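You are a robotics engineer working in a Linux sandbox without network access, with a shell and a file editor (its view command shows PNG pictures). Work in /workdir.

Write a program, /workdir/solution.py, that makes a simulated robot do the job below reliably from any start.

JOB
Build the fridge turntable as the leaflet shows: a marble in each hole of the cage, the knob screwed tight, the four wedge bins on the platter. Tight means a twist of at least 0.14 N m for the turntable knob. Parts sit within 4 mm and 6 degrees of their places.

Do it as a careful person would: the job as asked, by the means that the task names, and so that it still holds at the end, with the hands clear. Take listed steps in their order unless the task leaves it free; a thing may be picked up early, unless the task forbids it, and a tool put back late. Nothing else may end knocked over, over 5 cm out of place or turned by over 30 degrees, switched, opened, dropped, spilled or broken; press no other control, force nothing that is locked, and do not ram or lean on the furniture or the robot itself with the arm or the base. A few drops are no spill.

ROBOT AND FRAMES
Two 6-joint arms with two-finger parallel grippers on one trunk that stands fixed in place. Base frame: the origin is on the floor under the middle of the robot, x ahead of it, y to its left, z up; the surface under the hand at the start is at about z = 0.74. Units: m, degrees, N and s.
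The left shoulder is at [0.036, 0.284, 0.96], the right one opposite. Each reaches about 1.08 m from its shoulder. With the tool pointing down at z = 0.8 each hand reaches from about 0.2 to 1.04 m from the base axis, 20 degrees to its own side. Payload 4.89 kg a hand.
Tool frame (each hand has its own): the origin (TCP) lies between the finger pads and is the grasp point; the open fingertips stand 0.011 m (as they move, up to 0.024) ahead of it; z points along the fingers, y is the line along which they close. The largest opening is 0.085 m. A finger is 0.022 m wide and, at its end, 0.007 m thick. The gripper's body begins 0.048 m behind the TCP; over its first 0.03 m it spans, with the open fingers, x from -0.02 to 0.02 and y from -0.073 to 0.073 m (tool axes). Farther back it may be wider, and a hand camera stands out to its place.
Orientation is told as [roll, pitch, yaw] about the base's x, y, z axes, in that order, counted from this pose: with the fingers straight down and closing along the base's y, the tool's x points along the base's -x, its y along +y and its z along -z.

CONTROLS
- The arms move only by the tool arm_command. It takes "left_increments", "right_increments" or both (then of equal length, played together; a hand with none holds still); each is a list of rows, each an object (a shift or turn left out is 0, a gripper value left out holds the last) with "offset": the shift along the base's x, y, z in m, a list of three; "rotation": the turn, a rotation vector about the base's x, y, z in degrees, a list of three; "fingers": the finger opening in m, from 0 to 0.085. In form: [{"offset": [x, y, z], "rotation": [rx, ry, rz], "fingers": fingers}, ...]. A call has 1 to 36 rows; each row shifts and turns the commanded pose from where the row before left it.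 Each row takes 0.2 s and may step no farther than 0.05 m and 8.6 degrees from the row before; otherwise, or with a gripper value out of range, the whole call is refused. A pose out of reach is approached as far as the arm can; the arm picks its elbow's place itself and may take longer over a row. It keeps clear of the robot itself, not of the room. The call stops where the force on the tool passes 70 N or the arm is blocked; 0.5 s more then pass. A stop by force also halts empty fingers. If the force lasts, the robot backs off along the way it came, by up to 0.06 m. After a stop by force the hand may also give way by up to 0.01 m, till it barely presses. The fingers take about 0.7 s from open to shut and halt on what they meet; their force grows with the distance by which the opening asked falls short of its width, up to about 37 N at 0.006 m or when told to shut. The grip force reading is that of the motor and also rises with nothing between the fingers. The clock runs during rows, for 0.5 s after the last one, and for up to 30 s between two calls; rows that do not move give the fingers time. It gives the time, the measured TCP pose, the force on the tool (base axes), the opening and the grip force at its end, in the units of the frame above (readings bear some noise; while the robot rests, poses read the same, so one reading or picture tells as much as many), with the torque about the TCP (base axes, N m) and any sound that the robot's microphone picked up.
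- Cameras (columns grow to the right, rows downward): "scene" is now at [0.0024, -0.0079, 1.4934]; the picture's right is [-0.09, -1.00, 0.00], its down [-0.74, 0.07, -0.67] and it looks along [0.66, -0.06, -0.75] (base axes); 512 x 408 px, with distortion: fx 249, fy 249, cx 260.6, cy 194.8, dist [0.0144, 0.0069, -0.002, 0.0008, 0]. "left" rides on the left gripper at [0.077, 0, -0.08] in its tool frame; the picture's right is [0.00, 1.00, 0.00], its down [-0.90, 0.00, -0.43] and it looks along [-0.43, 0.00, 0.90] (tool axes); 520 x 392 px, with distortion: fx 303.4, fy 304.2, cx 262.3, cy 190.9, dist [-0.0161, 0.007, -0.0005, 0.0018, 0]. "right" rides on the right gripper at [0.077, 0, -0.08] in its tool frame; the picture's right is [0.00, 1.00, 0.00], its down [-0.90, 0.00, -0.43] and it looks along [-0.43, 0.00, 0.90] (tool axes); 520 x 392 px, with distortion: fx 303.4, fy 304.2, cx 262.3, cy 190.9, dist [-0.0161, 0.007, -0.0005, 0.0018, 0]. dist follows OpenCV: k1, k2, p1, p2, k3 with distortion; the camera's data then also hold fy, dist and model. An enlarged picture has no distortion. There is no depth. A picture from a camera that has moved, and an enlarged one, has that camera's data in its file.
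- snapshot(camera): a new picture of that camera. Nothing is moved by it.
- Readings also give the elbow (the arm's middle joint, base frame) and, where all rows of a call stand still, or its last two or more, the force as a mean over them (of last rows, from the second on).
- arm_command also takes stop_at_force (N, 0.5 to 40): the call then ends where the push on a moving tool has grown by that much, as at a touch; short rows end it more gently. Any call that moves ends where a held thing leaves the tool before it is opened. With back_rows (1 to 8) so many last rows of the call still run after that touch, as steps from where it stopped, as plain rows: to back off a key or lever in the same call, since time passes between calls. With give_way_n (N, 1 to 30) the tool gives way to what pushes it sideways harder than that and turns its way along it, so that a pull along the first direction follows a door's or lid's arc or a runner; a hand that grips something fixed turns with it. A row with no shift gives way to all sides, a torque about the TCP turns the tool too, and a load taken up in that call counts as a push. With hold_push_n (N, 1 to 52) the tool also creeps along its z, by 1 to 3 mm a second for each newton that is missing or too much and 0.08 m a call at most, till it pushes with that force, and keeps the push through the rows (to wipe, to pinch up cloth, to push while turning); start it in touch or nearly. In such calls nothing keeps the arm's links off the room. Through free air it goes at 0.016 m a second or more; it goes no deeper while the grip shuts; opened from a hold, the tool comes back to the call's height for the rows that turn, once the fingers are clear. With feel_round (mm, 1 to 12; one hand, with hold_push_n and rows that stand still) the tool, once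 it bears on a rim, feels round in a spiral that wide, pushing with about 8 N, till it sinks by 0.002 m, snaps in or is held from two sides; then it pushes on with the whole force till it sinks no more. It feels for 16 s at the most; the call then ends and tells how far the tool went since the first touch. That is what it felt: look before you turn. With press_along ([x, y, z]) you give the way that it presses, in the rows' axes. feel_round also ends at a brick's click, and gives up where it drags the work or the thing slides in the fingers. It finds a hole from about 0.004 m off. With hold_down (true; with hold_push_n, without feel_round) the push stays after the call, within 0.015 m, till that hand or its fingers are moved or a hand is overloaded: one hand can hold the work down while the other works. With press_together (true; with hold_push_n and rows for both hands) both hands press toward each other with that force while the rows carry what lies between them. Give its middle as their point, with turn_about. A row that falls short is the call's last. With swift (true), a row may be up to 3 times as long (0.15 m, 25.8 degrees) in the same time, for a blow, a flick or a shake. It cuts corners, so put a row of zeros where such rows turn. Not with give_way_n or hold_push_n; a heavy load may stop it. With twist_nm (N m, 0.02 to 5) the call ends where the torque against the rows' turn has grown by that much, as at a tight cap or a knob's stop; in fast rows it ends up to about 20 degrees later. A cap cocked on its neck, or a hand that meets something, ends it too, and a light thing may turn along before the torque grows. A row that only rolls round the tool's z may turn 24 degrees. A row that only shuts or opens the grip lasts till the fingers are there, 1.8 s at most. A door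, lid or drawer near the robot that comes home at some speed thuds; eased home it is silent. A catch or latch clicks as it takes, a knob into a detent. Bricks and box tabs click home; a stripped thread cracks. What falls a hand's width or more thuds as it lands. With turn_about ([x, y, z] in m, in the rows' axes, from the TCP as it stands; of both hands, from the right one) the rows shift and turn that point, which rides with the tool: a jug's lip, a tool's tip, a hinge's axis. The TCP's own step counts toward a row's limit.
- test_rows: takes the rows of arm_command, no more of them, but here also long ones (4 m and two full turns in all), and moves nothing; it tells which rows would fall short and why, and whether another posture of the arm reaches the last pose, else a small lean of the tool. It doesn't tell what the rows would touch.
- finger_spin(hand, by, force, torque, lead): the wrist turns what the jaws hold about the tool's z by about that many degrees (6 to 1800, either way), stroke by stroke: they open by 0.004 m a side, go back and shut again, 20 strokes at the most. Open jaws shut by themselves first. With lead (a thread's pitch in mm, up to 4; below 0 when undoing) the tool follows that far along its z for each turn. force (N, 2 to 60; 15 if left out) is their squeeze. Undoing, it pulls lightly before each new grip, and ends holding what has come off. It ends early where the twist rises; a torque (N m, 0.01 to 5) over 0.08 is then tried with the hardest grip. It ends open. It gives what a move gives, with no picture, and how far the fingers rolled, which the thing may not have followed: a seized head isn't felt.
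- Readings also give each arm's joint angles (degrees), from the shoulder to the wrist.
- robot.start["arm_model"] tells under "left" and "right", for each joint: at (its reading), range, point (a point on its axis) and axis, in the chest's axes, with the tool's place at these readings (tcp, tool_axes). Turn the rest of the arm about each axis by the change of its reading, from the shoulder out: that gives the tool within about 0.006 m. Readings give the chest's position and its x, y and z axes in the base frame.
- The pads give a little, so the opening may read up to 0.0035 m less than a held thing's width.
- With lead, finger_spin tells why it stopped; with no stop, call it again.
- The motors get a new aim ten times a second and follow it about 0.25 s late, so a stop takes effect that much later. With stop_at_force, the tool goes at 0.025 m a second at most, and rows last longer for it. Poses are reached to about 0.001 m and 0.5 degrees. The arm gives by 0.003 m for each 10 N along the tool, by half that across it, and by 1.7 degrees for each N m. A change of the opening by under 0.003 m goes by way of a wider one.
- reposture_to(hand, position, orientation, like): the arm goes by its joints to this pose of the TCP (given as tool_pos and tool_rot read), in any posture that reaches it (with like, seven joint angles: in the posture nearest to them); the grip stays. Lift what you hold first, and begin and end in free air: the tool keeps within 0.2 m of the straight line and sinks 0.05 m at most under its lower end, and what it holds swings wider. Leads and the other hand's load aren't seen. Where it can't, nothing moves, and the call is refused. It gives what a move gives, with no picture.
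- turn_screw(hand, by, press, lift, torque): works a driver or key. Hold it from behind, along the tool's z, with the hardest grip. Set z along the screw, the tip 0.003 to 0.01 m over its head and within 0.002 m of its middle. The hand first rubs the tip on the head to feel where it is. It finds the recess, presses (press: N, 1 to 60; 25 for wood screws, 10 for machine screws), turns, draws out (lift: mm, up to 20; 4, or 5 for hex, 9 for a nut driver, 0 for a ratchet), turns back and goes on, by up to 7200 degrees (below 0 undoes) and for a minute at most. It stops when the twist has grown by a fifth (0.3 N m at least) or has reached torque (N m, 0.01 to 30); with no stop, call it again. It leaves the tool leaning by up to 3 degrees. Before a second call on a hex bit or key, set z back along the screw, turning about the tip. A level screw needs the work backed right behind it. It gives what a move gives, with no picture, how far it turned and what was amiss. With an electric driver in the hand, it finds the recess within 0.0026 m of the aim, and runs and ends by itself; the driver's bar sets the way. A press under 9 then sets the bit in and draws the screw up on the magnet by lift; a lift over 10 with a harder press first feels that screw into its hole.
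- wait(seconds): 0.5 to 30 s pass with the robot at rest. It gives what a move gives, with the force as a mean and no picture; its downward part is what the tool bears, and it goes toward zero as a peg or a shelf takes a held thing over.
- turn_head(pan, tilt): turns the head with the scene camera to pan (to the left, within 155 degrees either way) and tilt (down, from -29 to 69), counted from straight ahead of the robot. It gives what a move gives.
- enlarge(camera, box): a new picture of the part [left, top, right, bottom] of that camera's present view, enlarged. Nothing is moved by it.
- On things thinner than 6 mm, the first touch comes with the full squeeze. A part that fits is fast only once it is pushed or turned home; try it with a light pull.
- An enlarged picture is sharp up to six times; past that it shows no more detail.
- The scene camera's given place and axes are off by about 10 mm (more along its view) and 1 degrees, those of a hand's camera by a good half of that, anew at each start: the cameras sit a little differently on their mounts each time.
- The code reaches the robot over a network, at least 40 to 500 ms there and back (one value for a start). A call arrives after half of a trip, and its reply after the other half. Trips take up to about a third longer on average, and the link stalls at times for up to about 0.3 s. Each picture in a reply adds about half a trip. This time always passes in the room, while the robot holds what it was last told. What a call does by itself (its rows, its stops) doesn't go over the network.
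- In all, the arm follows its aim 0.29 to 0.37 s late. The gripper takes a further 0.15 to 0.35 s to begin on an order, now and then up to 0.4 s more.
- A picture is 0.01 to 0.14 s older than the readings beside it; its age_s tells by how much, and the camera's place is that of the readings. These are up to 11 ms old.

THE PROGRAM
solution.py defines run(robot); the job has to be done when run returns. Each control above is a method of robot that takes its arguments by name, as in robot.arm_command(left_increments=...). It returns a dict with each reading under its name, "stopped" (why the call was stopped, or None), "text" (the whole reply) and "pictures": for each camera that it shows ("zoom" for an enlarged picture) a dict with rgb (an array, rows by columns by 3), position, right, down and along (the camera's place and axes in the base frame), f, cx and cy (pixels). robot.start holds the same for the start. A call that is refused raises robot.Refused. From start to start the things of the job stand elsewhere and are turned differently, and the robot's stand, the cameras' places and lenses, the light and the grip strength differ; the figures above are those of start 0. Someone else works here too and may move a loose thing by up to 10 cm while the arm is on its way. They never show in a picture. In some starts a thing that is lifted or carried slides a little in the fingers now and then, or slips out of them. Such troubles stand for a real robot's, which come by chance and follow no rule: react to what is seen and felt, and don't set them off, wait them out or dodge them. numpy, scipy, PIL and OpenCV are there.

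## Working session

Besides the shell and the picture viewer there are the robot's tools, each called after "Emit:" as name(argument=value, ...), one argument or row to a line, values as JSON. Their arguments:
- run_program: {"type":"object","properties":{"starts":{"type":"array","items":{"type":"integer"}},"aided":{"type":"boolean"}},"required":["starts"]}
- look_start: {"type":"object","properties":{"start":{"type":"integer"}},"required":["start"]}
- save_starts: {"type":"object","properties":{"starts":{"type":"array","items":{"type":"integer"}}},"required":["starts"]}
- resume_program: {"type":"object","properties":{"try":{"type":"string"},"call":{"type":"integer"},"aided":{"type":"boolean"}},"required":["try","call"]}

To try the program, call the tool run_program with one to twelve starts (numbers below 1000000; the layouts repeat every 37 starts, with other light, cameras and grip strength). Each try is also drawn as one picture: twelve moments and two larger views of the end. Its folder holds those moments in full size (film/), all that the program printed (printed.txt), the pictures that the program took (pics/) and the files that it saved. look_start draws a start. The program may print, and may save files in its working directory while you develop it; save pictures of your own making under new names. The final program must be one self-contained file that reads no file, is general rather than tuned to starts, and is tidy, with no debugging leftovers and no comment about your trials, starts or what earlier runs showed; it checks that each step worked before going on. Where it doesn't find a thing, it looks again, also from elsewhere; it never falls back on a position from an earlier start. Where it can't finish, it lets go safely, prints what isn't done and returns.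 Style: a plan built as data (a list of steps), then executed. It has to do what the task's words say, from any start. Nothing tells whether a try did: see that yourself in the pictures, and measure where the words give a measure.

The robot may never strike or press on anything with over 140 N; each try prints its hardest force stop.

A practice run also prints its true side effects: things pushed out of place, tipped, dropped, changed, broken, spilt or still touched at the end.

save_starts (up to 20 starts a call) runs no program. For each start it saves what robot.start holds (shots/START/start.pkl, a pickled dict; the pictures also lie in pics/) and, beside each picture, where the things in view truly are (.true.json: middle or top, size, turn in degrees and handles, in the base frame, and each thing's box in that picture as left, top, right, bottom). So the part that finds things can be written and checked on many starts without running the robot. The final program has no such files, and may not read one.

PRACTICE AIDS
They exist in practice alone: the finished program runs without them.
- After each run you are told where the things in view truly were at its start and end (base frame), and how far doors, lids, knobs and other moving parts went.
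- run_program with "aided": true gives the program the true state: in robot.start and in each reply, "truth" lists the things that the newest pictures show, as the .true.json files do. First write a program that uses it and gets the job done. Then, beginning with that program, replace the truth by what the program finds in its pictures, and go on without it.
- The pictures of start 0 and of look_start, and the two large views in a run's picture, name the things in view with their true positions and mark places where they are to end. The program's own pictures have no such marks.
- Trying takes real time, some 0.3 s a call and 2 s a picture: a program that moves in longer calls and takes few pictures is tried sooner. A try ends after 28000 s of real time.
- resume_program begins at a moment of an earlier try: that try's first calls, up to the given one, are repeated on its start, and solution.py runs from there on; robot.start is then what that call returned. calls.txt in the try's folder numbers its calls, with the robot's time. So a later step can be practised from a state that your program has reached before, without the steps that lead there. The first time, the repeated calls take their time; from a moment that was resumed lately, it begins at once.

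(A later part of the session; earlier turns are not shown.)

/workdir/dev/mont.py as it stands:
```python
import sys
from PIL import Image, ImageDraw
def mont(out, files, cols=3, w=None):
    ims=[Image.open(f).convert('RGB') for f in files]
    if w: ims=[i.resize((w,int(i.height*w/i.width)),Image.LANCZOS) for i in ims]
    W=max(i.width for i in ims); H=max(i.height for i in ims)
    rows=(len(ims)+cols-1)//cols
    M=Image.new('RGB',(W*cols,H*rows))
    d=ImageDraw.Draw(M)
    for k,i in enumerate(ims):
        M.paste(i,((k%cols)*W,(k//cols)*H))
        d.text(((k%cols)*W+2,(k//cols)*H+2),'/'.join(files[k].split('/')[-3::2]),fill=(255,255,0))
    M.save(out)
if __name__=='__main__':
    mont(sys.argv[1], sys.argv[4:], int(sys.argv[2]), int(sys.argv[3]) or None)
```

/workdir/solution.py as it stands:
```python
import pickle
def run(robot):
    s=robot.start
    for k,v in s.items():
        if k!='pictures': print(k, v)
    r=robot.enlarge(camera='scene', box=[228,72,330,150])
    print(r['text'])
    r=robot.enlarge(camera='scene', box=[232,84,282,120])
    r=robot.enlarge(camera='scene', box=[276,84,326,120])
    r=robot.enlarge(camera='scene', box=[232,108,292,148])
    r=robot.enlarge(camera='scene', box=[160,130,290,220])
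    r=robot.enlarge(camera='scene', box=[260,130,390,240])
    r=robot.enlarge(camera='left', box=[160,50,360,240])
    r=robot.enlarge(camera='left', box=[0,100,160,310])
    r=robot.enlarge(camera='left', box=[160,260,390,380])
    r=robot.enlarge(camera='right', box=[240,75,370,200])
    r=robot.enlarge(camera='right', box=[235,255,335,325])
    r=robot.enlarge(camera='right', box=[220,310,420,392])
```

View /workdir/view/a.png

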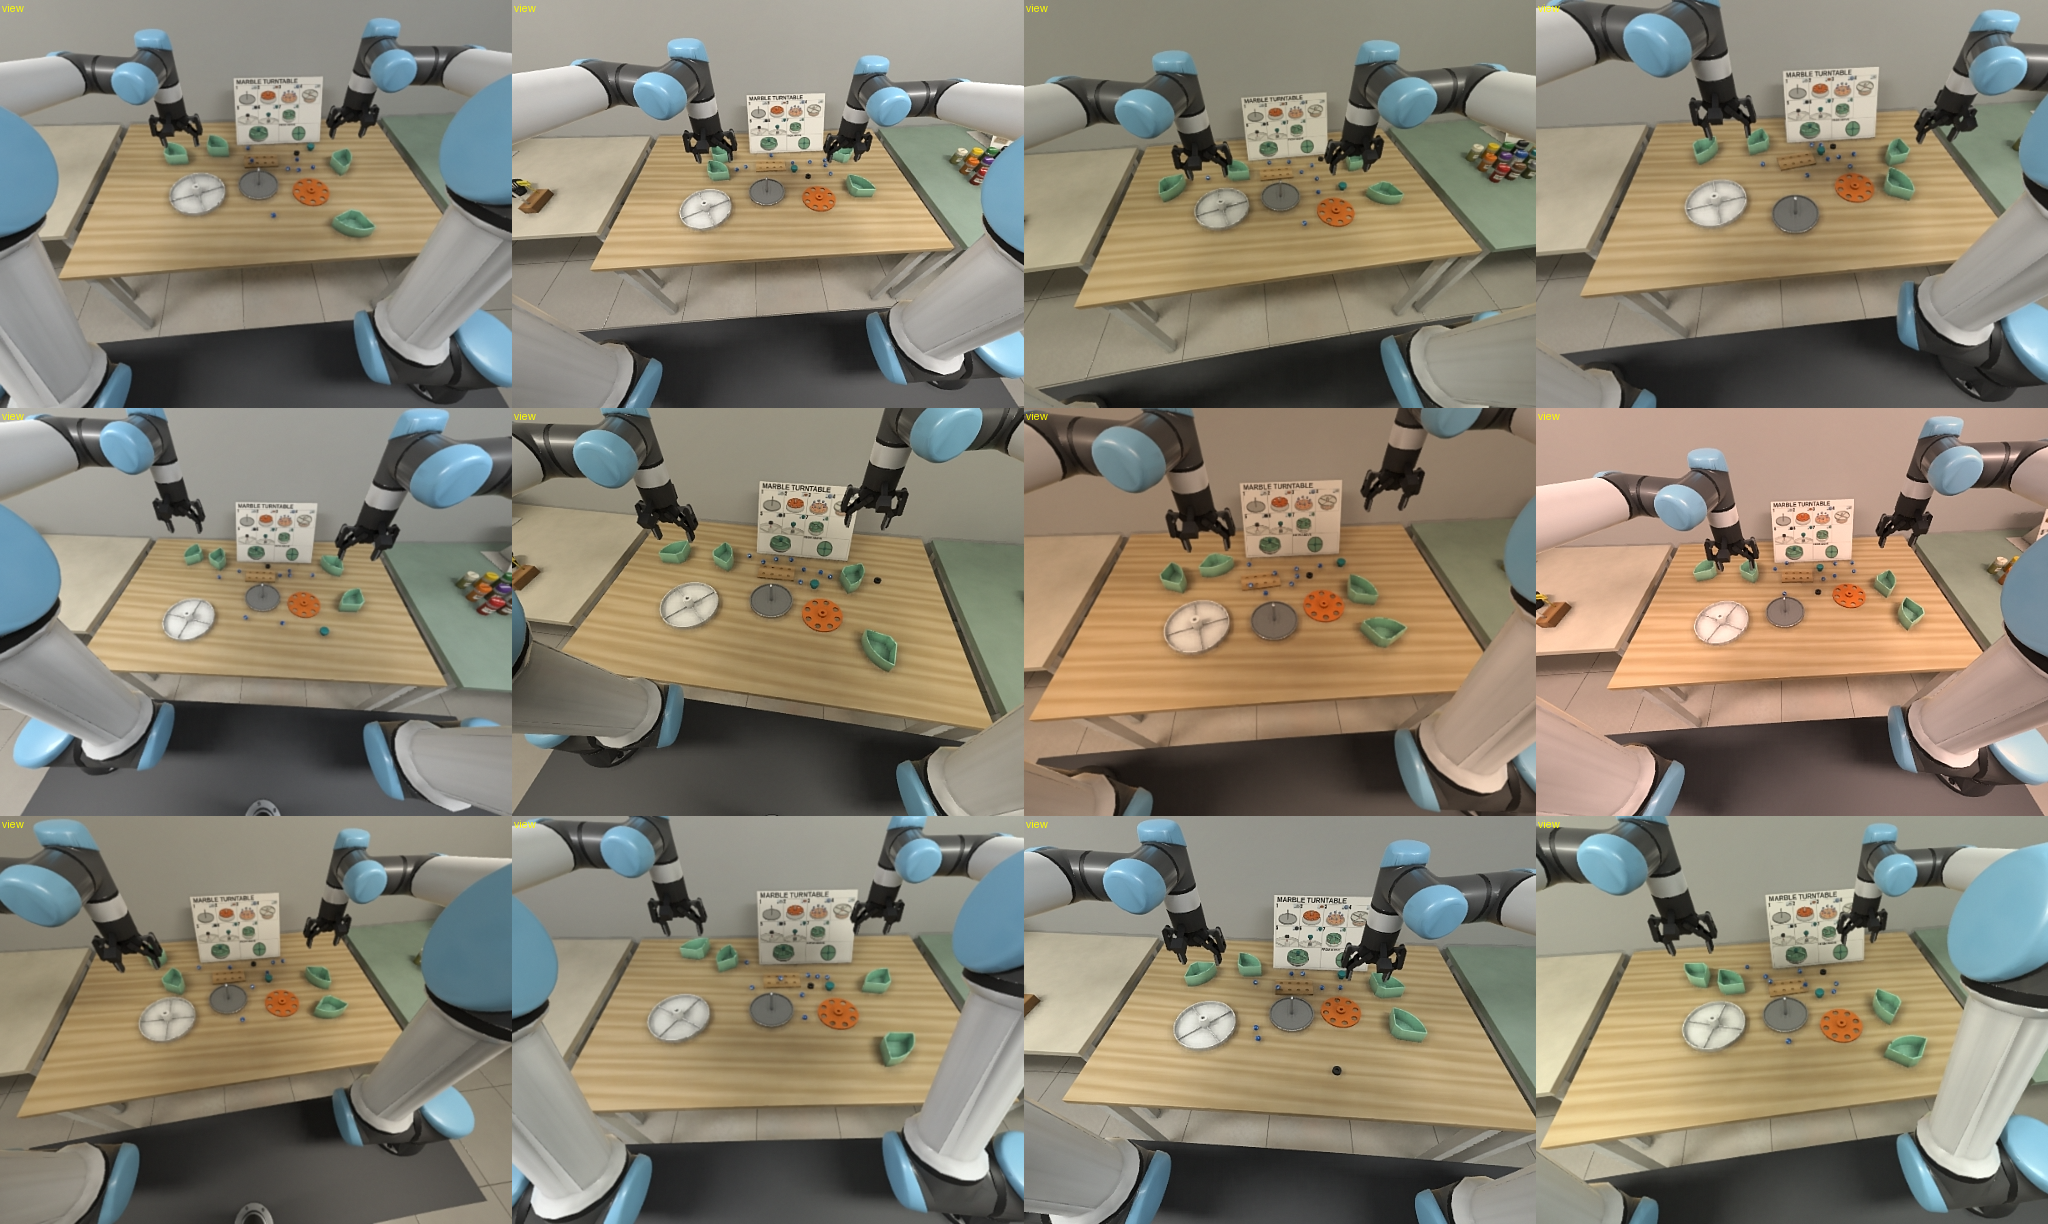

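```bash
cd /workdir && cat > dev/mini.py <<'EOF'
import numpy as np, pickle, time
from scipy.spatial.transform import Rotation as Rot
R0=np.diag([-1.,1,-1])
def rz(a): return Rot.from_euler('z',a,degrees=True).as_matrix()
def ry(a): return Rot.from_euler('y',a,degrees=True).as_matrix()
def rx(a): return Rot.from_euler('x',a,degrees=True).as_matrix()
class M:
    def __init__(s,robot):
        s.r=robot; s.last=robot.start; s.log=[]
    def note(s,r,tag=''):
        if 'left_tool_pos' in r: s.last=r
        s.log.append((tag,{k:v for k,v in s.last.items() if k not in('pictures','text')},r.get('pictures'),r.get('truth')))
        return r
    def pose(s,h):
        return np.array(s.last[h+'_tool_pos']), Rot.from_euler('xyz',s.last[h+'_tool_rot'],degrees=True).as_matrix()@R0
    def rows(s,h,p,R,step=0.04,f=None):
        p0,Ra=s.pose(h)
        if R is None: R=Ra
        d=np.array(p)-p0; w=Rot.from_matrix(R@Ra.T).as_rotvec(degrees=True)
        n=int(max(1,np.ceil(np.linalg.norm(d)/step),np.ceil(np.linalg.norm(w)/8.4)))
        rows=[dict(offset=(d/n).tolist(),rotation=(w/n).tolist()) for _ in range(n)]
        if f is not None: rows[0]['fingers']=f
        return rows
    def go(s,h,p,R=None,step=0.04,f=None,**k):
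        rows=s.rows(h,p,R,step,f)
        while rows:
            r=s.r.arm_command(**{h+'_increments':rows[:36]},**k); rows=rows[36:]
            s.last=r
            if r['stopped']: print('STOP',r['stopped']); break
        return r
    def grip(s,h,f):
        r=s.r.arm_command(**{h+'_increments':[dict(fingers=f)]}); s.last=r; return r
    def snap(s,c,tag=''): return s.note(s.r.snapshot(camera=c),tag)
    def zoom(s,c,box,tag=''): return s.note(s.r.enlarge(camera=c,box=box),tag)
    def aim(s,h,t,R,d):
        along=R@np.array([-0.43,0,0.903]); c=np.array(t)-along*d
        return s.go(h,c-R@np.array([0.077,0,-0.08]),R)
    def save(s): pickle.dump(s.log,open('log.pkl','wb'))
EOF
cat dev/mini.py > solution.py; cat >> solution.py <<'EOF'
def run(robot):
    m=M(robot)
    t=time.time()
    r=robot.test_rows(left_increments=[dict(offset=[0.37,0.02,-0.26])]); print({k:v for k,v in r.items() if k!='truth'}, time.time()-t)
    t=time.time()
    r=m.go('left',[0.5,0.45,1.05],R0); print(r['text'], list(r.keys()), list(r['pictures'].keys()), time.time()-t)
    cage=[0.676,-0.291,0.745]
    for yaw,tilt,d in [(0,0,0.3),(0,25,0.27),(80,0,0.28),(150,10,0.28),(75,35,0.28),(0,-20,0.28),(-80,0,0.28),(-150,20,0.28),(-60,25,0.36)]:
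        t=time.time()
        R=rz(yaw)@ry(tilt)@R0
        r=m.aim('right',cage,R,d)
        t1=time.time()
        r2=m.snap('right','cage')
        print(yaw,tilt,r['right_tool_pos'],r['right_tool_rot'],r['right_joint angles'],r['right_force'],r['clock'],t1-t,time.time()-t1)
        m.zoom('right',[130,90,395,290],'cagez')
    print(r2['text'],list(r2.keys()))
    for name,t in [('cage',cage),('base',[0.727,-0.074,0.78]),('spacer',[0.94,-0.31,0.75]),('bin',[0.825,-0.471,0.767])]:
        for tilt in (-40,0):
            m.aim('right',t,ry(tilt)@R0,0.27)
            m.snap('right',name); m.zoom('right',[160,110,365,265],name+'z')
    m.go('right',[0.55,-0.1,1.0],R0)
    m.aim('left',[0.692,0.177,0.765],ry(-40)@R0,0.33); m.snap('left','platter'); m.zoom('left',[130,90,395,290],'platterz')
    m.aim('left',[0.692,0.177,0.765],ry(25)@R0,0.33); m.snap('left','platter'); m.zoom('left',[110,70,415,310],'platterz')
    m.snap('scene')
    for f in (0.06,0.04,0.02,0):
        r=m.grip('left',f); print(f,r['left_width'],r['left_gripper_force'],r['clock']); m.snap('left','fingers')
    m.save()
EOF
```

```text
(no output)
```

Emit:
run_program(
  starts=[0],
  aided=true,
)

```text
start 0: the program ran to its end; ended at 58 s after 69 calls; force stops 0; side effects: none; picture: runs/003_start0/film.png
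truly, at the start (base frame, m): turntable base middle [0.727, -0.074, 0.792], turned -90.0 degrees; marble cage middle [0.676, -0.291, 0.749], turned -95.0 degrees; marble middle [1.023, 0.205, 0.75], turned -157.0 degrees; marble middle [0.804, -0.262, 0.75], turned 46.0 degrees; marble middle [0.558, -0.118, 0.75], turned 40.0 degrees; marble middle [0.815, -0.215, 0.75], turned -147.0 degrees; marble middle [0.876, -0.268, 0.75], turned -19.0 degrees; marble middle [0.818, -0.33, 0.75], turned -11.0 degrees; marble middle [0.873, -0.055, 0.759], turned -13.0 degrees; turntable platter middle [0.692, 0.177, 0.765], turned 108.0 degrees; spacer middle [0.929, -0.276, 0.746], turned -154.0 degrees; wedge bin middle [0.475, -0.395, 0.767], turned 114.0 degrees; wedge bin middle [0.825, -0.471, 0.767], turned -159.0 degrees; wedge bin middle [0.979, 0.096, 0.767], turned -95.0 degrees; wedge bin middle [0.935, 0.286, 0.767], turned -87.0 degrees; turntable knob middle [0.956, -0.349, 0.755], turned 17.0 degrees
truly, at the end (base frame, m): turntable base middle [0.727, -0.074, 0.792], turned -90.0 degrees; marble cage middle [0.676, -0.291, 0.749], turned -95.0 degrees; marble middle [0.976, -0.042, 0.75], turned 139.0 degrees; marble middle [0.558, -0.118, 0.75], turned 40.0 degrees; marble middle [0.815, -0.215, 0.75], turned -147.0 degrees; marble middle [0.876, -0.268, 0.75], turned -19.0 degrees; marble middle [0.873, -0.055, 0.759], turned -13.0 degrees; turntable platter middle [0.692, 0.177, 0.765], turned 108.0 degrees; spacer middle [0.929, -0.276, 0.746], turned -154.0 degrees; wedge bin middle [0.475, -0.395, 0.767], turned 114.0 degrees; wedge bin middle [0.825, -0.471, 0.767], turned -159.0 degrees; wedge bin middle [0.979, 0.096, 0.767], turned -95.0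 degrees; wedge bin middle [0.935, 0.286, 0.767], turned -87.0 degrees; turntable knob middle [0.956, -0.349, 0.755], turned 17.0 degrees; marble board middle [0.882, -0.098, 0.744], turned -90.0 degrees
]
left_elbow: [0.0054, 0.3927, 1.3812]
right_tool_pos: [0.6357, -0.3436, 1.0503]
right_tool_rot: [0.0, 0.0, 0.0]
right_force: [-0.5, 1.3, -0.4]
right_ft_torque: [-0.01, 0.0, 0.01]
right_width: 0.0855
right_gripper_force: 0.1
right_joint angles: [-5.8, 11.1, 0.0, 91.3, 102.4, 90.0, -5.8]
right_elbow: [0.1422, -0.4225, 1.3777]
left joints allow a turn about the tool's z of: [150.0, -190.0]
chest position: [-0.0, -0.0, 0.96]
chest axes: [[1.0, 0.0001, 0.0], [-0.0001, 1.0, 0.0], [0.0, 0.0, 1.0]]
head pan, tilt: [-5.1, 48.2] ['stopped', 'text', 'clock', 'left_tool_pos', 'left_tool_rot', 'left_force', 'left_ft_torque', 'left_width', 'left_gripper_force', 'left_joint angles', 'left_elbow', 'right_tool_pos', 'right_tool_rot', 'right_force', 'right_ft_torque', 'right_width', 'right_gripper_force', 'right_joint angles', 'right_elbow', "left joints allow a turn about the tool's z of", 'chest position', 'chest axes', 'head pan, tilt', 'truth', 'pictures'] [] 1.2614643573760986
0 0 [0.6254, -0.2897, 0.9366] [-0.1, 0.1, 0.0] [-0.4, 16.6, 0.0, 102.2, 118.7, 90.1, -0.3] [-0.2, 0.9, 0.1] 3.8 0.8955531120300293 0.9511752128601074
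0 25 [0.7074, -0.2933, 0.9097] [-0.2, 24.9, -0.1] [-0.5, 41.3, 0.0, 64.7, 81.1, 90.3, -0.4] [-0.1, 1.0, -0.2] 5.2 0.8399906158447266 1.3276653289794922
80 0 [0.6692, -0.3322, 0.9175] [0.1, 0.1, 80.2] [-4.4, 22.2, 0.0, 97.4, 119.5, 90.0, -84.5] [-0.7, 0.1, 0.2] 8.0 1.736525297164917 0.8799023628234863
150 10 [0.6876, -0.2974, 0.9236] [0.1, 9.9, 149.7] [0.9, 22.3, 0.0, 99.3, 130.2, 95.2, -149.2] [0.7, -0.1, -0.7] 10.6 1.6585946083068848 1.1753790378570557
75 35 [0.6925, -0.2287, 0.9108] [0.0, 35.3, 75.2] [15.7, 40.0, 0.0, 71.6, 91.7, 119.9, -54.2] [0.4, -0.8, -0.5] 13.5 1.543384075164795 0.8915882110595703
0 -20 [0.5747, -0.2917, 0.8926] [0.2, -20.4, 0.1] [-0.9, 10.2, 0.0, 128.3, 158.9, 89.4, -1.0] [0.6, 1.1, 0.0] 16.5 1.6404659748077393 1.1999855041503906
-80 0 [0.671, -0.2488, 0.9172] [-0.1, 0.2, -80.2] [3.4, 24.5, 0.0, 94.1, 118.4, 89.8, 83.6] [0.5, -0.2, -0.6] 19.3 1.8722012042999268 1.116441011428833
-150 20 [0.6588, -0.3003, 0.9226] [0.0, 19.9, -149.9] [-6.1, 15.8, 0.0, 113.2, 145.4, 78.4, 145.5] [-0.2, 0.1, 0.5] 21.9 1.5481350421905518 1.5296738147735596
-60 25 [0.6925, -0.3194, 0.9997] [-0.1, 25.1, -60.1] [-10.3, 27.1, 0.0, 76.2, 86.4, 71.2, 47.0] [0.1, 0.1, -0.2] 24.9 2.0400004386901855 1.0262515544891357
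taken ['stopped', 'text', 'taken', 'truth', 'pictures']
0.06 0.0605 0.0 53.8
0.04 0.0405 0.1 55.2
0.02 0.0207 0.0 56.5
0 0.0001 27.0 57.8
```

```bash
cd /workdir && head -8 runs/003_start0/printed.txt | cut -c1-1200; ls runs/003_start0 runs/003_start0/pics | grep -v json | tr '\n' ' '; python3 - <<'EOF'
import pickle
from PIL import Image
L=pickle.load(open('runs/003_start0/log.pkl','rb'))
for i,(tag,st,pics,tr) in enumerate(L):
    p=list(pics.values())[0]
    Image.fromarray(p['rgb']).save(f'view/l{i:02d}.png'); print(i,tag,end='; ')
EOF
python3 dev/mont.py view/a.png 3 0 view/l{00,19,23,25,27,31,33,35,42}.png
```

```text
{'stopped': None, 'text': 'left hand would fall short: row 1 (row 1: joint 3 at its end (1 is at the shoulder); short by 0.081 m and 0.0 degrees; no clear posture reaches the last pose from here)', 'left hand would fall short': 'row 1 (row 1: joint 3 at its end (1 is at the shoulder); short by 0.081 m and 0.0 degrees; no clear posture reaches the last pose from here)', 'pictures': {}} 0.23825669288635254
clock: 2.3
left_tool_pos: [0.5008, 0.451, 1.0493]
left_tool_rot: [-0.2, -0.2, 0.0]
left_force: [-0.3, 0.5, 1.0]
left_ft_torque: [0.01, 0.02, 0.01]
left_width: 0.0851
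left_gripper_force: 0.1
runs/003_start0: calls.txt film film.png log.pkl pics printed.txt solution.py  runs/003_start0/pics: 000_left.png 000_right.png 000_scene.png 004_right.png 005_zoom.png 008_right.png 009_zoom.png 011_right.png 012_zoom.png 015_right.png 016_zoom.png 018_right.png 019_zoom.png 022_right.png 023_zoom.png 025_right.png 026_zoom.png 029_right.png 030_zoom.png 032_right.png 033_zoom.png 036_right.png 037_zoom.png 039_right.png 040_zoom.png 042_right.png 043_zoom.png 046_right.png 047_zoom.png 049_right.png 050_zoom.png 052_right.png 053_zoom.png 056_right.png 057_zoom.png 059_right.png 060_zoom.png 064_left.png 065_zoom.png 067_left.png 068_zoom.png 069_scene.png 071_left.png 073_left.png 075_left.png 078_left.png 0 cage; 1 cagez; 2 cage; 3 cagez; 4 cage; 5 cagez; 6 cage; 7 cagez; 8 cage; 9 cagez; 10 cage; 11 cagez; 12 cage; 13 cagez; 14 cage; 15 cagez; 16 cage; 17 cagez; 18 cage; 19 cagez; 20 cage; 21 cagez; 22 base; 23 basez; 24 base; 25 basez; 26 spacer; 27 spacerz; 28 spacer; 29 spacerz; 30 bin; 31 binz; 32 bin; 33 binz; 34 platter; 35 platterz; 36 platter; 37 platterz; 38 ; 39 fingers; 40 fingers; 41 fingers; 42 fingers; 
```

View /workdir/view/a.png

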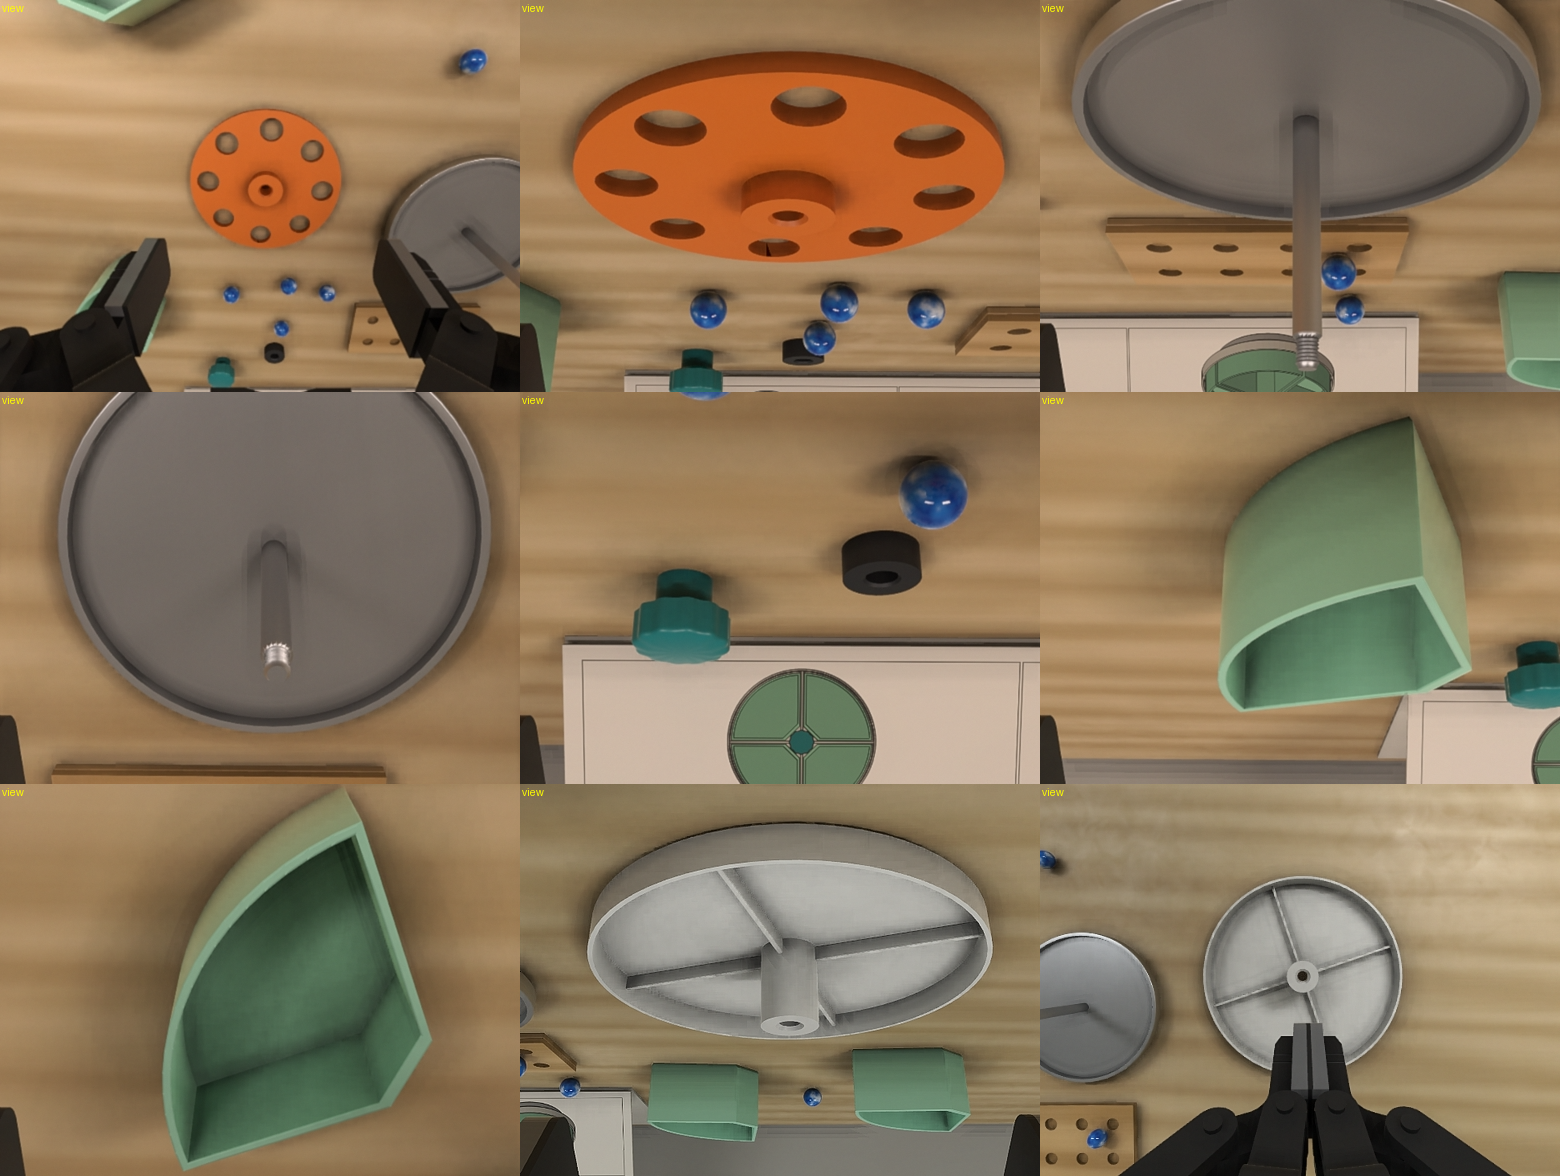

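```bash
cd /workdir && cat > dev/cal0.py <<'EOF'
import pickle, numpy as np, cv2, sys
from scipy.spatial.transform import Rotation as Rot
from scipy.optimize import least_squares
from scipy import ndimage as ndi
np.set_printoptions(precision=4,suppress=True,linewidth=160)
R0=np.diag([-1.,1,-1])
class Cam:
    def __init__(s,p,m=np.zeros(7)):
        R=np.array([p['right'],p['down'],p['along']]).T
        U,_,V=np.linalg.svd(R); R=U@V
        s.c=np.array(p['position'])+R@m[:3]; s.R=R@Rot.from_rotvec(m[3:6]).as_matrix()
        s.p=p; s.k=1+m[6]
        s.d=np.array(p.get('dist',[0]*5),float)
    def proj(s,X):
        q=(np.atleast_2d(X)-s.c)@s.R; x,y=q[:,0]/q[:,2]*s.k,q[:,1]/q[:,2]*s.k
        k1,k2,p1,p2,k3=s.d; r=x*x+y*y; g=1+k1*r+k2*r*r
        p=s.p
        return np.c_[p['f']*(x*g+2*p1*x*y+p2*(r+2*x*x))+p['cx'],p.get('fy',p['f'])*(y*g+p1*(r+2*y*y)+2*p2*x*y)+p['cy']]
    def back(s,uv,z):
        p=s.p;K=np.array([[p['f'],0,p['cx']],[0,p.get('fy',p['f']),p['cy']],[0,0,1]])
        n=cv2.undistortPoints(np.array(uv,float).reshape(-1,1,2),K,s.d).reshape(-1,2)/s.k
        d=np.c_[n,np.ones(len(n))]@s.R.T
        return s.c+d*((z-s.c[2])/d[:,2])[:,None]
def holes(p):
    im=cv2.GaussianBlur(p['rgb'].astype(np.float32),(0,0),0.6)+4
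    o=(im[...,0]-im[...,1])/(im[...,0]+im[...,1])
    t=np.median(o); hi=np.median(o[o>t+0.17]); m=o>(t+hi)/2
    l,n=ndi.label(m); m=l==np.argmax(np.bincount(l.ravel())[1:])+1
    h=ndi.binary_fill_holes(m)&~m; l,n=ndi.label(h)
    return np.array([ndi.center_of_mass(l==i+1)[::-1] for i in range(n) if (l==i+1).sum()>40])
def model(c,rad):
    a=c[3]+np.arange(8)*np.pi/4
    return np.c_[c[0]+rad*np.cos(a),c[1]+rad*np.sin(a),np.full(8,c[2])]
def fit(obs,c0,free_f=False,rad=None):
    def res(x):
        m=x[:7].copy(); m[6]*=free_f; out=[]
        for p,h in obs:
            q=Cam(p,m).proj(model(x[7:11],rad or x[11]))
            j=np.linalg.norm((h-h.mean(0))[:,None]-(q-q.mean(0))[None],axis=2).argmin(1)
            out.append((q[j]-h).ravel()*300/p['f'])
        return np.concatenate(out)
    s=least_squares(res,np.r_[np.zeros(7),c0,0.06],x_scale=0.01)
    return s
if __name__=='__main__':
    L=pickle.load(open('runs/003_start0/log.pkl','rb'))
    for tagw in('cage','cagez'):
        obs=[]
        for tag,st,pics,tr in L[:18]:
            p=list(pics.values())[0]
            if tag==tagw:
                h=holes(p)
                if len(h)==8: obs.append((p,h))
                R=Rot.from_euler('xyz',st['right_tool_rot'],degrees=True).as_matrix()@R0
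                print(len(h),R.T@(np.array(p['position'])-st['right_tool_pos']),R.T@p['along'],p['age_s'],p['f'],p['cx'],p['cy'])
        for ff in (0,1):
            s=fit(obs,[0.676,-0.291,0.743,np.radians(-95)],ff)
            print(tagw,len(obs),s.x,np.sqrt(np.mean(s.fun**2)))
            print(s.fun.reshape(-1,8,2).mean(1).T)
EOF
python3 dev/cal0.py
```

```text
8 [ 0.0764 -0.0002 -0.0797] [-0.4308 -0.0005  0.9025] 0.126 303.4 262.3 190.9
8 [ 0.0764  0.0002 -0.0798] [-0.4303  0.0002  0.9027] 0.105 303.4 262.3 190.9
8 [ 0.0774 -0.0002 -0.08  ] [-0.4301  0.0002  0.9028] 0.111 303.4 262.3 190.9
8 [ 0.0777  0.0001 -0.08  ] [-0.4294  0.0002  0.903 ] 0.136 303.4 262.3 190.9
8 [ 0.0764 -0.0004 -0.08  ] [-0.4288  0.0008  0.9034] 0.124 303.4 262.3 190.9
8 [ 0.0765 -0.0001 -0.0797] [-0.4293  0.0003  0.9031] 0.107 303.4 262.3 190.9
8 [ 0.0766  0.0005 -0.0799] [-0.4309 -0.0008  0.9024] 0.109 303.4 262.3 190.9
8 [ 0.0775 -0.0002 -0.0798] [-0.4305  0.0017  0.9026] 0.124 303.4 262.3 190.9
8 [ 0.0763  0.0005 -0.0803] [-0.4309 -0.0012  0.9024] 0.129 303.4 262.3 190.9
cage 9 [-0.0059  0.0031 -0.0079 -0.0038  0.0093 -0.0083 -5.8837  0.6767 -0.2908  0.7425 -1.6543  0.058 ] 0.2800608323105005
[[-0.1511 -0.3301 -0.3226 -0.0319  0.279   0.164   0.0293  0.3032  0.0642]
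 [-0.4784 -0.0336  0.3782 -0.0541 -0.0087  0.2778 -0.4095  0.1523  0.1769]]
cage 9 [-0.0059  0.0031 -0.0084 -0.0037  0.0092 -0.0083  0.0127  0.6767 -0.2908  0.7424 -1.6543  0.0574] 0.2791794015871874
[[-0.1603 -0.3018 -0.3239 -0.0321  0.2786  0.1605  0.0073  0.3113  0.0643]
 [-0.4905 -0.0129  0.3753 -0.0454 -0.0179  0.2778 -0.4067  0.1398  0.179 ]]
8 [ 0.0764 -0.0004 -0.0797] [-0.4309 -0.0002  0.9024] 0.106 592.1 260.2 197.2
8 [ 0.0762 -0.     -0.0796] [-0.4302  0.0004  0.9027] 0.109 592.1 260.2 197.2
8 [ 0.0772 -0.0001 -0.0801] [-0.4299  0.      0.9029] 0.124 592.1 260.2 197.2
8 [ 0.0776 -0.0002 -0.0802] [-0.4294  0.0011  0.9031] 0.133 592.1 260.2 197.2
8 [ 0.0763 -0.0006 -0.0799] [-0.4287  0.0013  0.9034] 0.115 592.1 260.2 197.2
8 [ 0.0764 -0.0001 -0.0796] [-0.4288  0.0004  0.9034] 0.13 592.1 260.2 197.2
8 [ 0.0763  0.0003 -0.0799] [-0.4306 -0.0006  0.9025] 0.122 592.1 260.2 197.2
8 [ 0.0776 -0.0003 -0.0798] [-0.4307  0.0019  0.9025] 0.127 592.1 260.2 197.2
8 [ 0.076   0.0006 -0.0806] [-0.4307 -0.0015  0.9025] 0.11 592.1 260.2 197.2
cagez 9 [ -0.0047   0.0044  -0.0096   0.0018   0.0046  -0.0031 -25.4962   0.6765  -0.2909   0.7426  -1.6596   0.0583] 0.2155831616387518
[[ 0.1561 -0.101  -0.3197  0.0599  0.2144 -0.1616  0.1557  0.05   -0.052 ]
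 [ 0.0809  0.0172 -0.079  -0.0193 -0.0281  0.2371 -0.4302  0.3644 -0.1468]]
cagez 9 [-0.0046  0.0044 -0.0102  0.002   0.0046 -0.0031  0.0161  0.6765 -0.2909  0.7426 -1.6595  0.0575] 0.21382427710943203
[[ 0.1457 -0.0646 -0.3228  0.0601  0.2142 -0.1672  0.1278  0.0591 -0.0506]
 [ 0.0665  0.0416 -0.0844 -0.0083 -0.0399  0.2384 -0.4288  0.3502 -0.142 ]]
```

```bash
cd /workdir && cat dev/mini.py > solution.py; cat >> solution.py <<'EOF'
def run(robot):
    m=M(robot)
    def settle(): m.last=robot.wait(seconds=1.5)
    m.go('left',[0.5,0.45,1.05],R0)
    for i in range(5):
        print(m.last['left_tool_pos'],m.last['left_tool_rot'],m.last['left_force'],m.last['left_ft_torque'],m.last['clock']); m.last=robot.wait(seconds=0.5)
    for i in range(4):
        m.last=robot.wait(seconds=3);print(m.last['left_tool_pos'],m.last['left_tool_rot'],m.last['left_force'],m.last['left_ft_torque'],m.last['clock'])
    cage=[0.676,-0.291,0.745]
    for yaw,tilt,d in [(0,0,0.3),(0,25,0.27),(80,0,0.28),(150,10,0.28),(75,35,0.28),(0,-20,0.28),(-80,0,0.28),(-150,20,0.28),(-60,25,0.36),(0,0,0.3)]:
        R=rz(yaw)@ry(tilt)@R0
        r=m.aim('right',cage,R,d); settle()
        print(yaw,tilt,r['right_tool_pos'],r['right_tool_rot'],m.last['right_tool_pos'],m.last['right_tool_rot'],m.last['right_force'],m.last['right_ft_torque'])
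        r2=m.snap('right','cage')
        m.zoom('right',[130,90,395,290],'cagez')
    for name,t in [('cage',cage),('base',[0.727,-0.074,0.78]),('spacer',[0.94,-0.31,0.75]),('bin',[0.825,-0.471,0.767])]:
        for tilt in (-40,0)+((20,) if name!='spacer' else ()):
            m.aim('right',t,ry(tilt)@R0,0.27); settle()
            m.zoom('right',[150,100,375,275] if name!='spacer' else [210,150,315,230],name+'z')
    m.go('right',[0.5,-0.45,1.05],R0)
    for yaw,tilt,d in [(0,0,0.33),(0,25,0.33),(0,-40,0.33)]:
        m.aim('right',[0.692,0.177,0.765],rz(40)@ry(tilt)@R0,d); settle(); m.zoom('right',[110,70,415,310],'platterz')
    m.go('right',[0.55,-0.1,0.95],R0)
    m.aim('left',[0.55,-0.1,1.0],rz(-90)@ry(-64.5)@R0,0.33); settle()
    m.snap('left','gside')
    m.go('right',[0.55,-0.1,0.95],rz(90)@R0); settle()
    for f in (0.085,0.04,0.02,0):
        m.grip('right',f);m.zoom('left',[130,90,395,290],'gfront')
    m.go('right',[0.55,-0.1,0.95],R0); settle();m.zoom('left',[130,90,395,290],'gside')
    m.save()
EOF
```

```text
(no output)
```

Emit:
run_program(
  starts=[0],
  aided=true,
)

```text
start 0: the program ran to its end; ended at 155 s after 110 calls; force stops 0; side effects: none; picture: runs/004_start0/film.png
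truly, at the start (base frame, m): turntable base middle [0.727, -0.074, 0.792], turned -90.0 degrees; marble cage middle [0.676, -0.291, 0.749], turned -95.0 degrees; marble middle [1.023, 0.205, 0.75], turned -157.0 degrees; marble middle [0.804, -0.262, 0.75], turned 46.0 degrees; marble middle [0.558, -0.118, 0.75], turned 40.0 degrees; marble middle [0.815, -0.215, 0.75], turned -147.0 degrees; marble middle [0.876, -0.268, 0.75], turned -19.0 degrees; marble middle [0.818, -0.33, 0.75], turned -11.0 degrees; marble middle [0.873, -0.055, 0.759], turned -13.0 degrees; turntable platter middle [0.692, 0.177, 0.765], turned 108.0 degrees; spacer middle [0.929, -0.276, 0.746], turned -154.0 degrees; wedge bin middle [0.475, -0.395, 0.767], turned 114.0 degrees; wedge bin middle [0.825, -0.471, 0.767], turned -159.0 degrees; wedge bin middle [0.979, 0.096, 0.767], turned -95.0 degrees; wedge bin middle [0.935, 0.286, 0.767], turned -87.0 degrees; turntable knob middle [0.956, -0.349, 0.755], turned 17.0 degrees
truly, at the end (base frame, m): turntable base middle [0.727, -0.074, 0.792], turned -90.0 degrees; marble cage middle [0.676, -0.291, 0.749], turned -95.0 degrees; marble middle [0.804, -0.262, 0.75], turned 46.0 degrees; marble middle [0.558, -0.118, 0.75], turned 40.0 degrees; marble middle [0.815, -0.215, 0.75], turned -147.0 degrees; marble middle [0.876, -0.268, 0.75], turned -19.0 degrees; marble middle [0.818, -0.33, 0.75], turned -11.0 degrees; turntable platter middle [0.692, 0.177, 0.765], turned 108.0 degrees; spacer middle [0.929, -0.276, 0.746], turned -154.0 degrees; wedge bin middle [0.475, -0.395, 0.767], turned 114.0 degrees; wedge bin middle [0.825, -0.471, 0.767], turned -159.0 degrees; wedge bin middle [0.979, 0.096, 0.767], turned -95.0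 degrees; wedge bin middle [0.935, 0.286, 0.767], turned -87.0 degrees; turntable knob middle [0.956, -0.349, 0.755], turned 17.0 degrees; marble board middle [0.882, -0.098, 0.744], turned -90.0 degrees
[0.5023, 0.4512, 1.0494] [0.0, 0.0, 0.0] [0.3, 0.5, -0.2] [-0.01, 0.02, 0.04] 3.1
[0.5023, 0.4512, 1.0494] [0.0, 0.0, 0.0] [0.1, 0.2, 0.6] [0.01, -0.02, 0.01] 4.2
[0.5023, 0.4512, 1.0493] [0.0, 0.0, 0.0] [0.8, 0.0, -0.2] [-0.02, 0.0, 0.03] 5.2
[0.5023, 0.4512, 1.0493] [0.0, 0.0, 0.0] [-0.8, -0.4, 0.5] [-0.02, -0.03, 0.0] 6.3
[0.5023, 0.4512, 1.0493] [0.0, 0.0, 0.0] [0.5, 0.8, 0.4] [0.0, 0.03, 0.0] 7.4
[0.5023, 0.4512, 1.0493] [0.0, 0.0, 0.0] [-0.3, 0.4, -0.2] [-0.01, 0.01, 0.01] 12.0
[0.5023, 0.4512, 1.0493] [0.0, 0.0, 0.0] [-0.3, 0.4, 0.1] [0.01, 0.01, 0.01] 15.5
[0.5023, 0.4512, 1.0493] [0.0, 0.0, 0.0] [-0.6, -0.2, -0.5] [-0.01, -0.01, 0.02] 19.1
[0.5023, 0.4512, 1.0494] [0.0, 0.0, 0.0] [0.5, -0.5, -0.1] [0.0, 0.02, 0.04] 22.6
0 0 [0.6257, -0.2902, 0.9366] [0.0, 0.0, 0.0] [0.6257, -0.2903, 0.9366] [0.0, 0.0, 0.0] [0.4, -0.6, -0.4] [0.02, 0.0, -0.01]
0 25 [0.7077, -0.2927, 0.9099] [0.0, 25.2, 0.0] [0.7078, -0.2927, 0.9097] [0.0, 25.2, 0.0] [-0.2, -0.5, 0.2] [-0.01, -0.02, -0.03]
80 0 [0.6684, -0.3322, 0.9176] [0.2, -0.1, 79.9] [0.6685, -0.3324, 0.9173] [0.2, -0.1, 80.0] [0.0, -0.5, -1.1] [0.01, -0.01, -0.01]
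150 10 [0.6886, -0.2977, 0.9242] [-0.1, 10.0, 149.9] [0.6885, -0.2978, 0.924] [-0.1, 10.0, 149.7] [0.6, -0.5, 0.2] [-0.03, 0.0, 0.0]
75 35 [0.6922, -0.2292, 0.9095] [0.3, 35.1, 75.6] [0.6921, -0.2292, 0.9091] [0.4, 35.1, 75.7] [0.4, 0.2, -0.3] [0.02, -0.03, -0.05]
0 -20 [0.5759, -0.2913, 0.8941] [0.2, -20.4, -0.3] [0.5758, -0.2914, 0.8938] [0.1, -20.3, -0.3] [0.3, -0.4, -0.6] [0.02, -0.01, -0.02]
-80 0 [0.6697, -0.2485, 0.9177] [-0.3, 0.1, -79.8] [0.6697, -0.2484, 0.9168] [-0.2, 0.1, -79.9] [0.9, 0.6, 0.2] [-0.02, 0.03, 0.01]
-150 20 [0.6594, -0.3002, 0.923] [-0.1, 20.1, -150.2] [0.6593, -0.3, 0.9229] [-0.1, 20.1, -150.0] [0.8, 0.5, 0.1] [0.01, 0.0, -0.02]
-60 25 [0.6925, -0.3202, 0.9992] [0.1, 25.2, -60.0] [0.6925, -0.3203, 0.9996] [0.0, 25.2, -60.2] [0.7, -0.2, -0.7] [-0.03, -0.01, 0.0]
0 0 [0.6237, -0.2899, 0.9363] [0.1, -0.2, 0.2] [0.6237, -0.2897, 0.9365] [0.1, -0.2, 0.0] [-0.2, 0.1, -0.2] [0.01, 0.0, 0.04]
```

```bash
cd /workdir && sed -i 's/003_start0/004_start0/; s/L\[:18\]/L[:20]/' dev/cal0.py && python3 dev/cal0.py | grep -v '^8 ' ; head -22 runs/004_start0/calls.txt | tr '\n' ';'; python3 - <<'EOF'
import pickle
from PIL import Image
L=pickle.load(open('runs/004_start0/log.pkl','rb'))
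for i,(tag,st,pics,tr) in enumerate(L):
    p=list(pics.values())[0]
    Image.fromarray(p['rgb']).save(f'view/l{i:02d}.png'); print(i,tag,end='; ')
EOF
python3 dev/mont.py view/a.png 3 0 view/l{34,35,36,37,38,39}.png
```

```text
cage 10 [-0.0051  0.003  -0.008  -0.0045  0.0067 -0.0105 13.7286  0.6766 -0.291   0.743  -1.6526  0.058 ] 0.14316729388060737
[[-0.0443  0.0178  0.0279  0.0704  0.0806 -0.05   -0.0221 -0.1363  0.0022  0.0583]
 [ 0.0175 -0.0049 -0.1028 -0.1015  0.079   0.0631 -0.0062 -0.0302  0.0044  0.0809]]
cage 10 [-0.005   0.003  -0.0081 -0.0044  0.0067 -0.0105  0.0045  0.6766 -0.291   0.743  -1.6526  0.0577] 0.1429486516162764
[[-0.0459  0.0267  0.0253  0.0728  0.0775 -0.0478 -0.0254 -0.1359  0.0036  0.0535]
 [ 0.0122  0.0012 -0.103  -0.0947  0.0743  0.06   -0.0033 -0.034   0.0039  0.0816]]
cagez 10 [-0.0048  0.003  -0.009  -0.0034  0.005  -0.0076  5.8837  0.6765 -0.291   0.7428 -1.6553  0.0582] 0.10724838915789102
[[-0.0486  0.0423 -0.0024  0.0825  0.0661 -0.0606 -0.0383 -0.0887  0.0019  0.0478]
 [ 0.1003 -0.078  -0.1255 -0.0965  0.1105  0.0599 -0.0775  0.0184 -0.0158  0.1047]]
cagez 10 [-0.0047  0.003  -0.0093 -0.0033  0.0049 -0.0076  0.009   0.6765 -0.291   0.7428 -1.6554  0.0577] 0.10610383382052804
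[[-0.0517  0.06   -0.0079  0.0872  0.06   -0.0561 -0.0448 -0.0879  0.0047  0.0384]
 [ 0.0897 -0.0659 -0.1259 -0.0829  0.1012  0.0537 -0.0716  0.0111 -0.017   0.1061]]
1 3.1 s arm_command;2 4.2 s wait;3 5.2 s wait;4 6.3 s wait;5 7.4 s wait;6 8.4 s wait;7 12.0 s wait;8 15.5 s wait;9 19.1 s wait;10 22.6 s wait;11 24.2 s arm_command;12 26.3 s wait;13 26.3 s snapshot;14 26.4 s enlarge;15 27.7 s arm_command;16 29.8 s wait;17 29.8 s snapshot;18 29.9 s enlarge;19 32.6 s arm_command;20 34.7 s wait;21 34.8 s snapshot;22 34.9 s enlarge;0 cage; 1 cagez; 2 cage; 3 cagez; 4 cage; 5 cagez; 6 cage; 7 cagez; 8 cage; 9 cagez; 10 cage; 11 cagez; 12 cage; 13 cagez; 14 cage; 15 cagez; 16 cage; 17 cagez; 18 cage; 19 cagez; 20 cagez; 21 cagez; 22 cagez; 23 basez; 24 basez; 25 basez; 26 spacerz; 27 spacerz; 28 binz; 29 binz; 30 binz; 31 platterz; 32 platterz; 33 platterz; 34 gside; 35 gfront; 36 gfront; 37 gfront; 38 gfront; 39 gside; 
```

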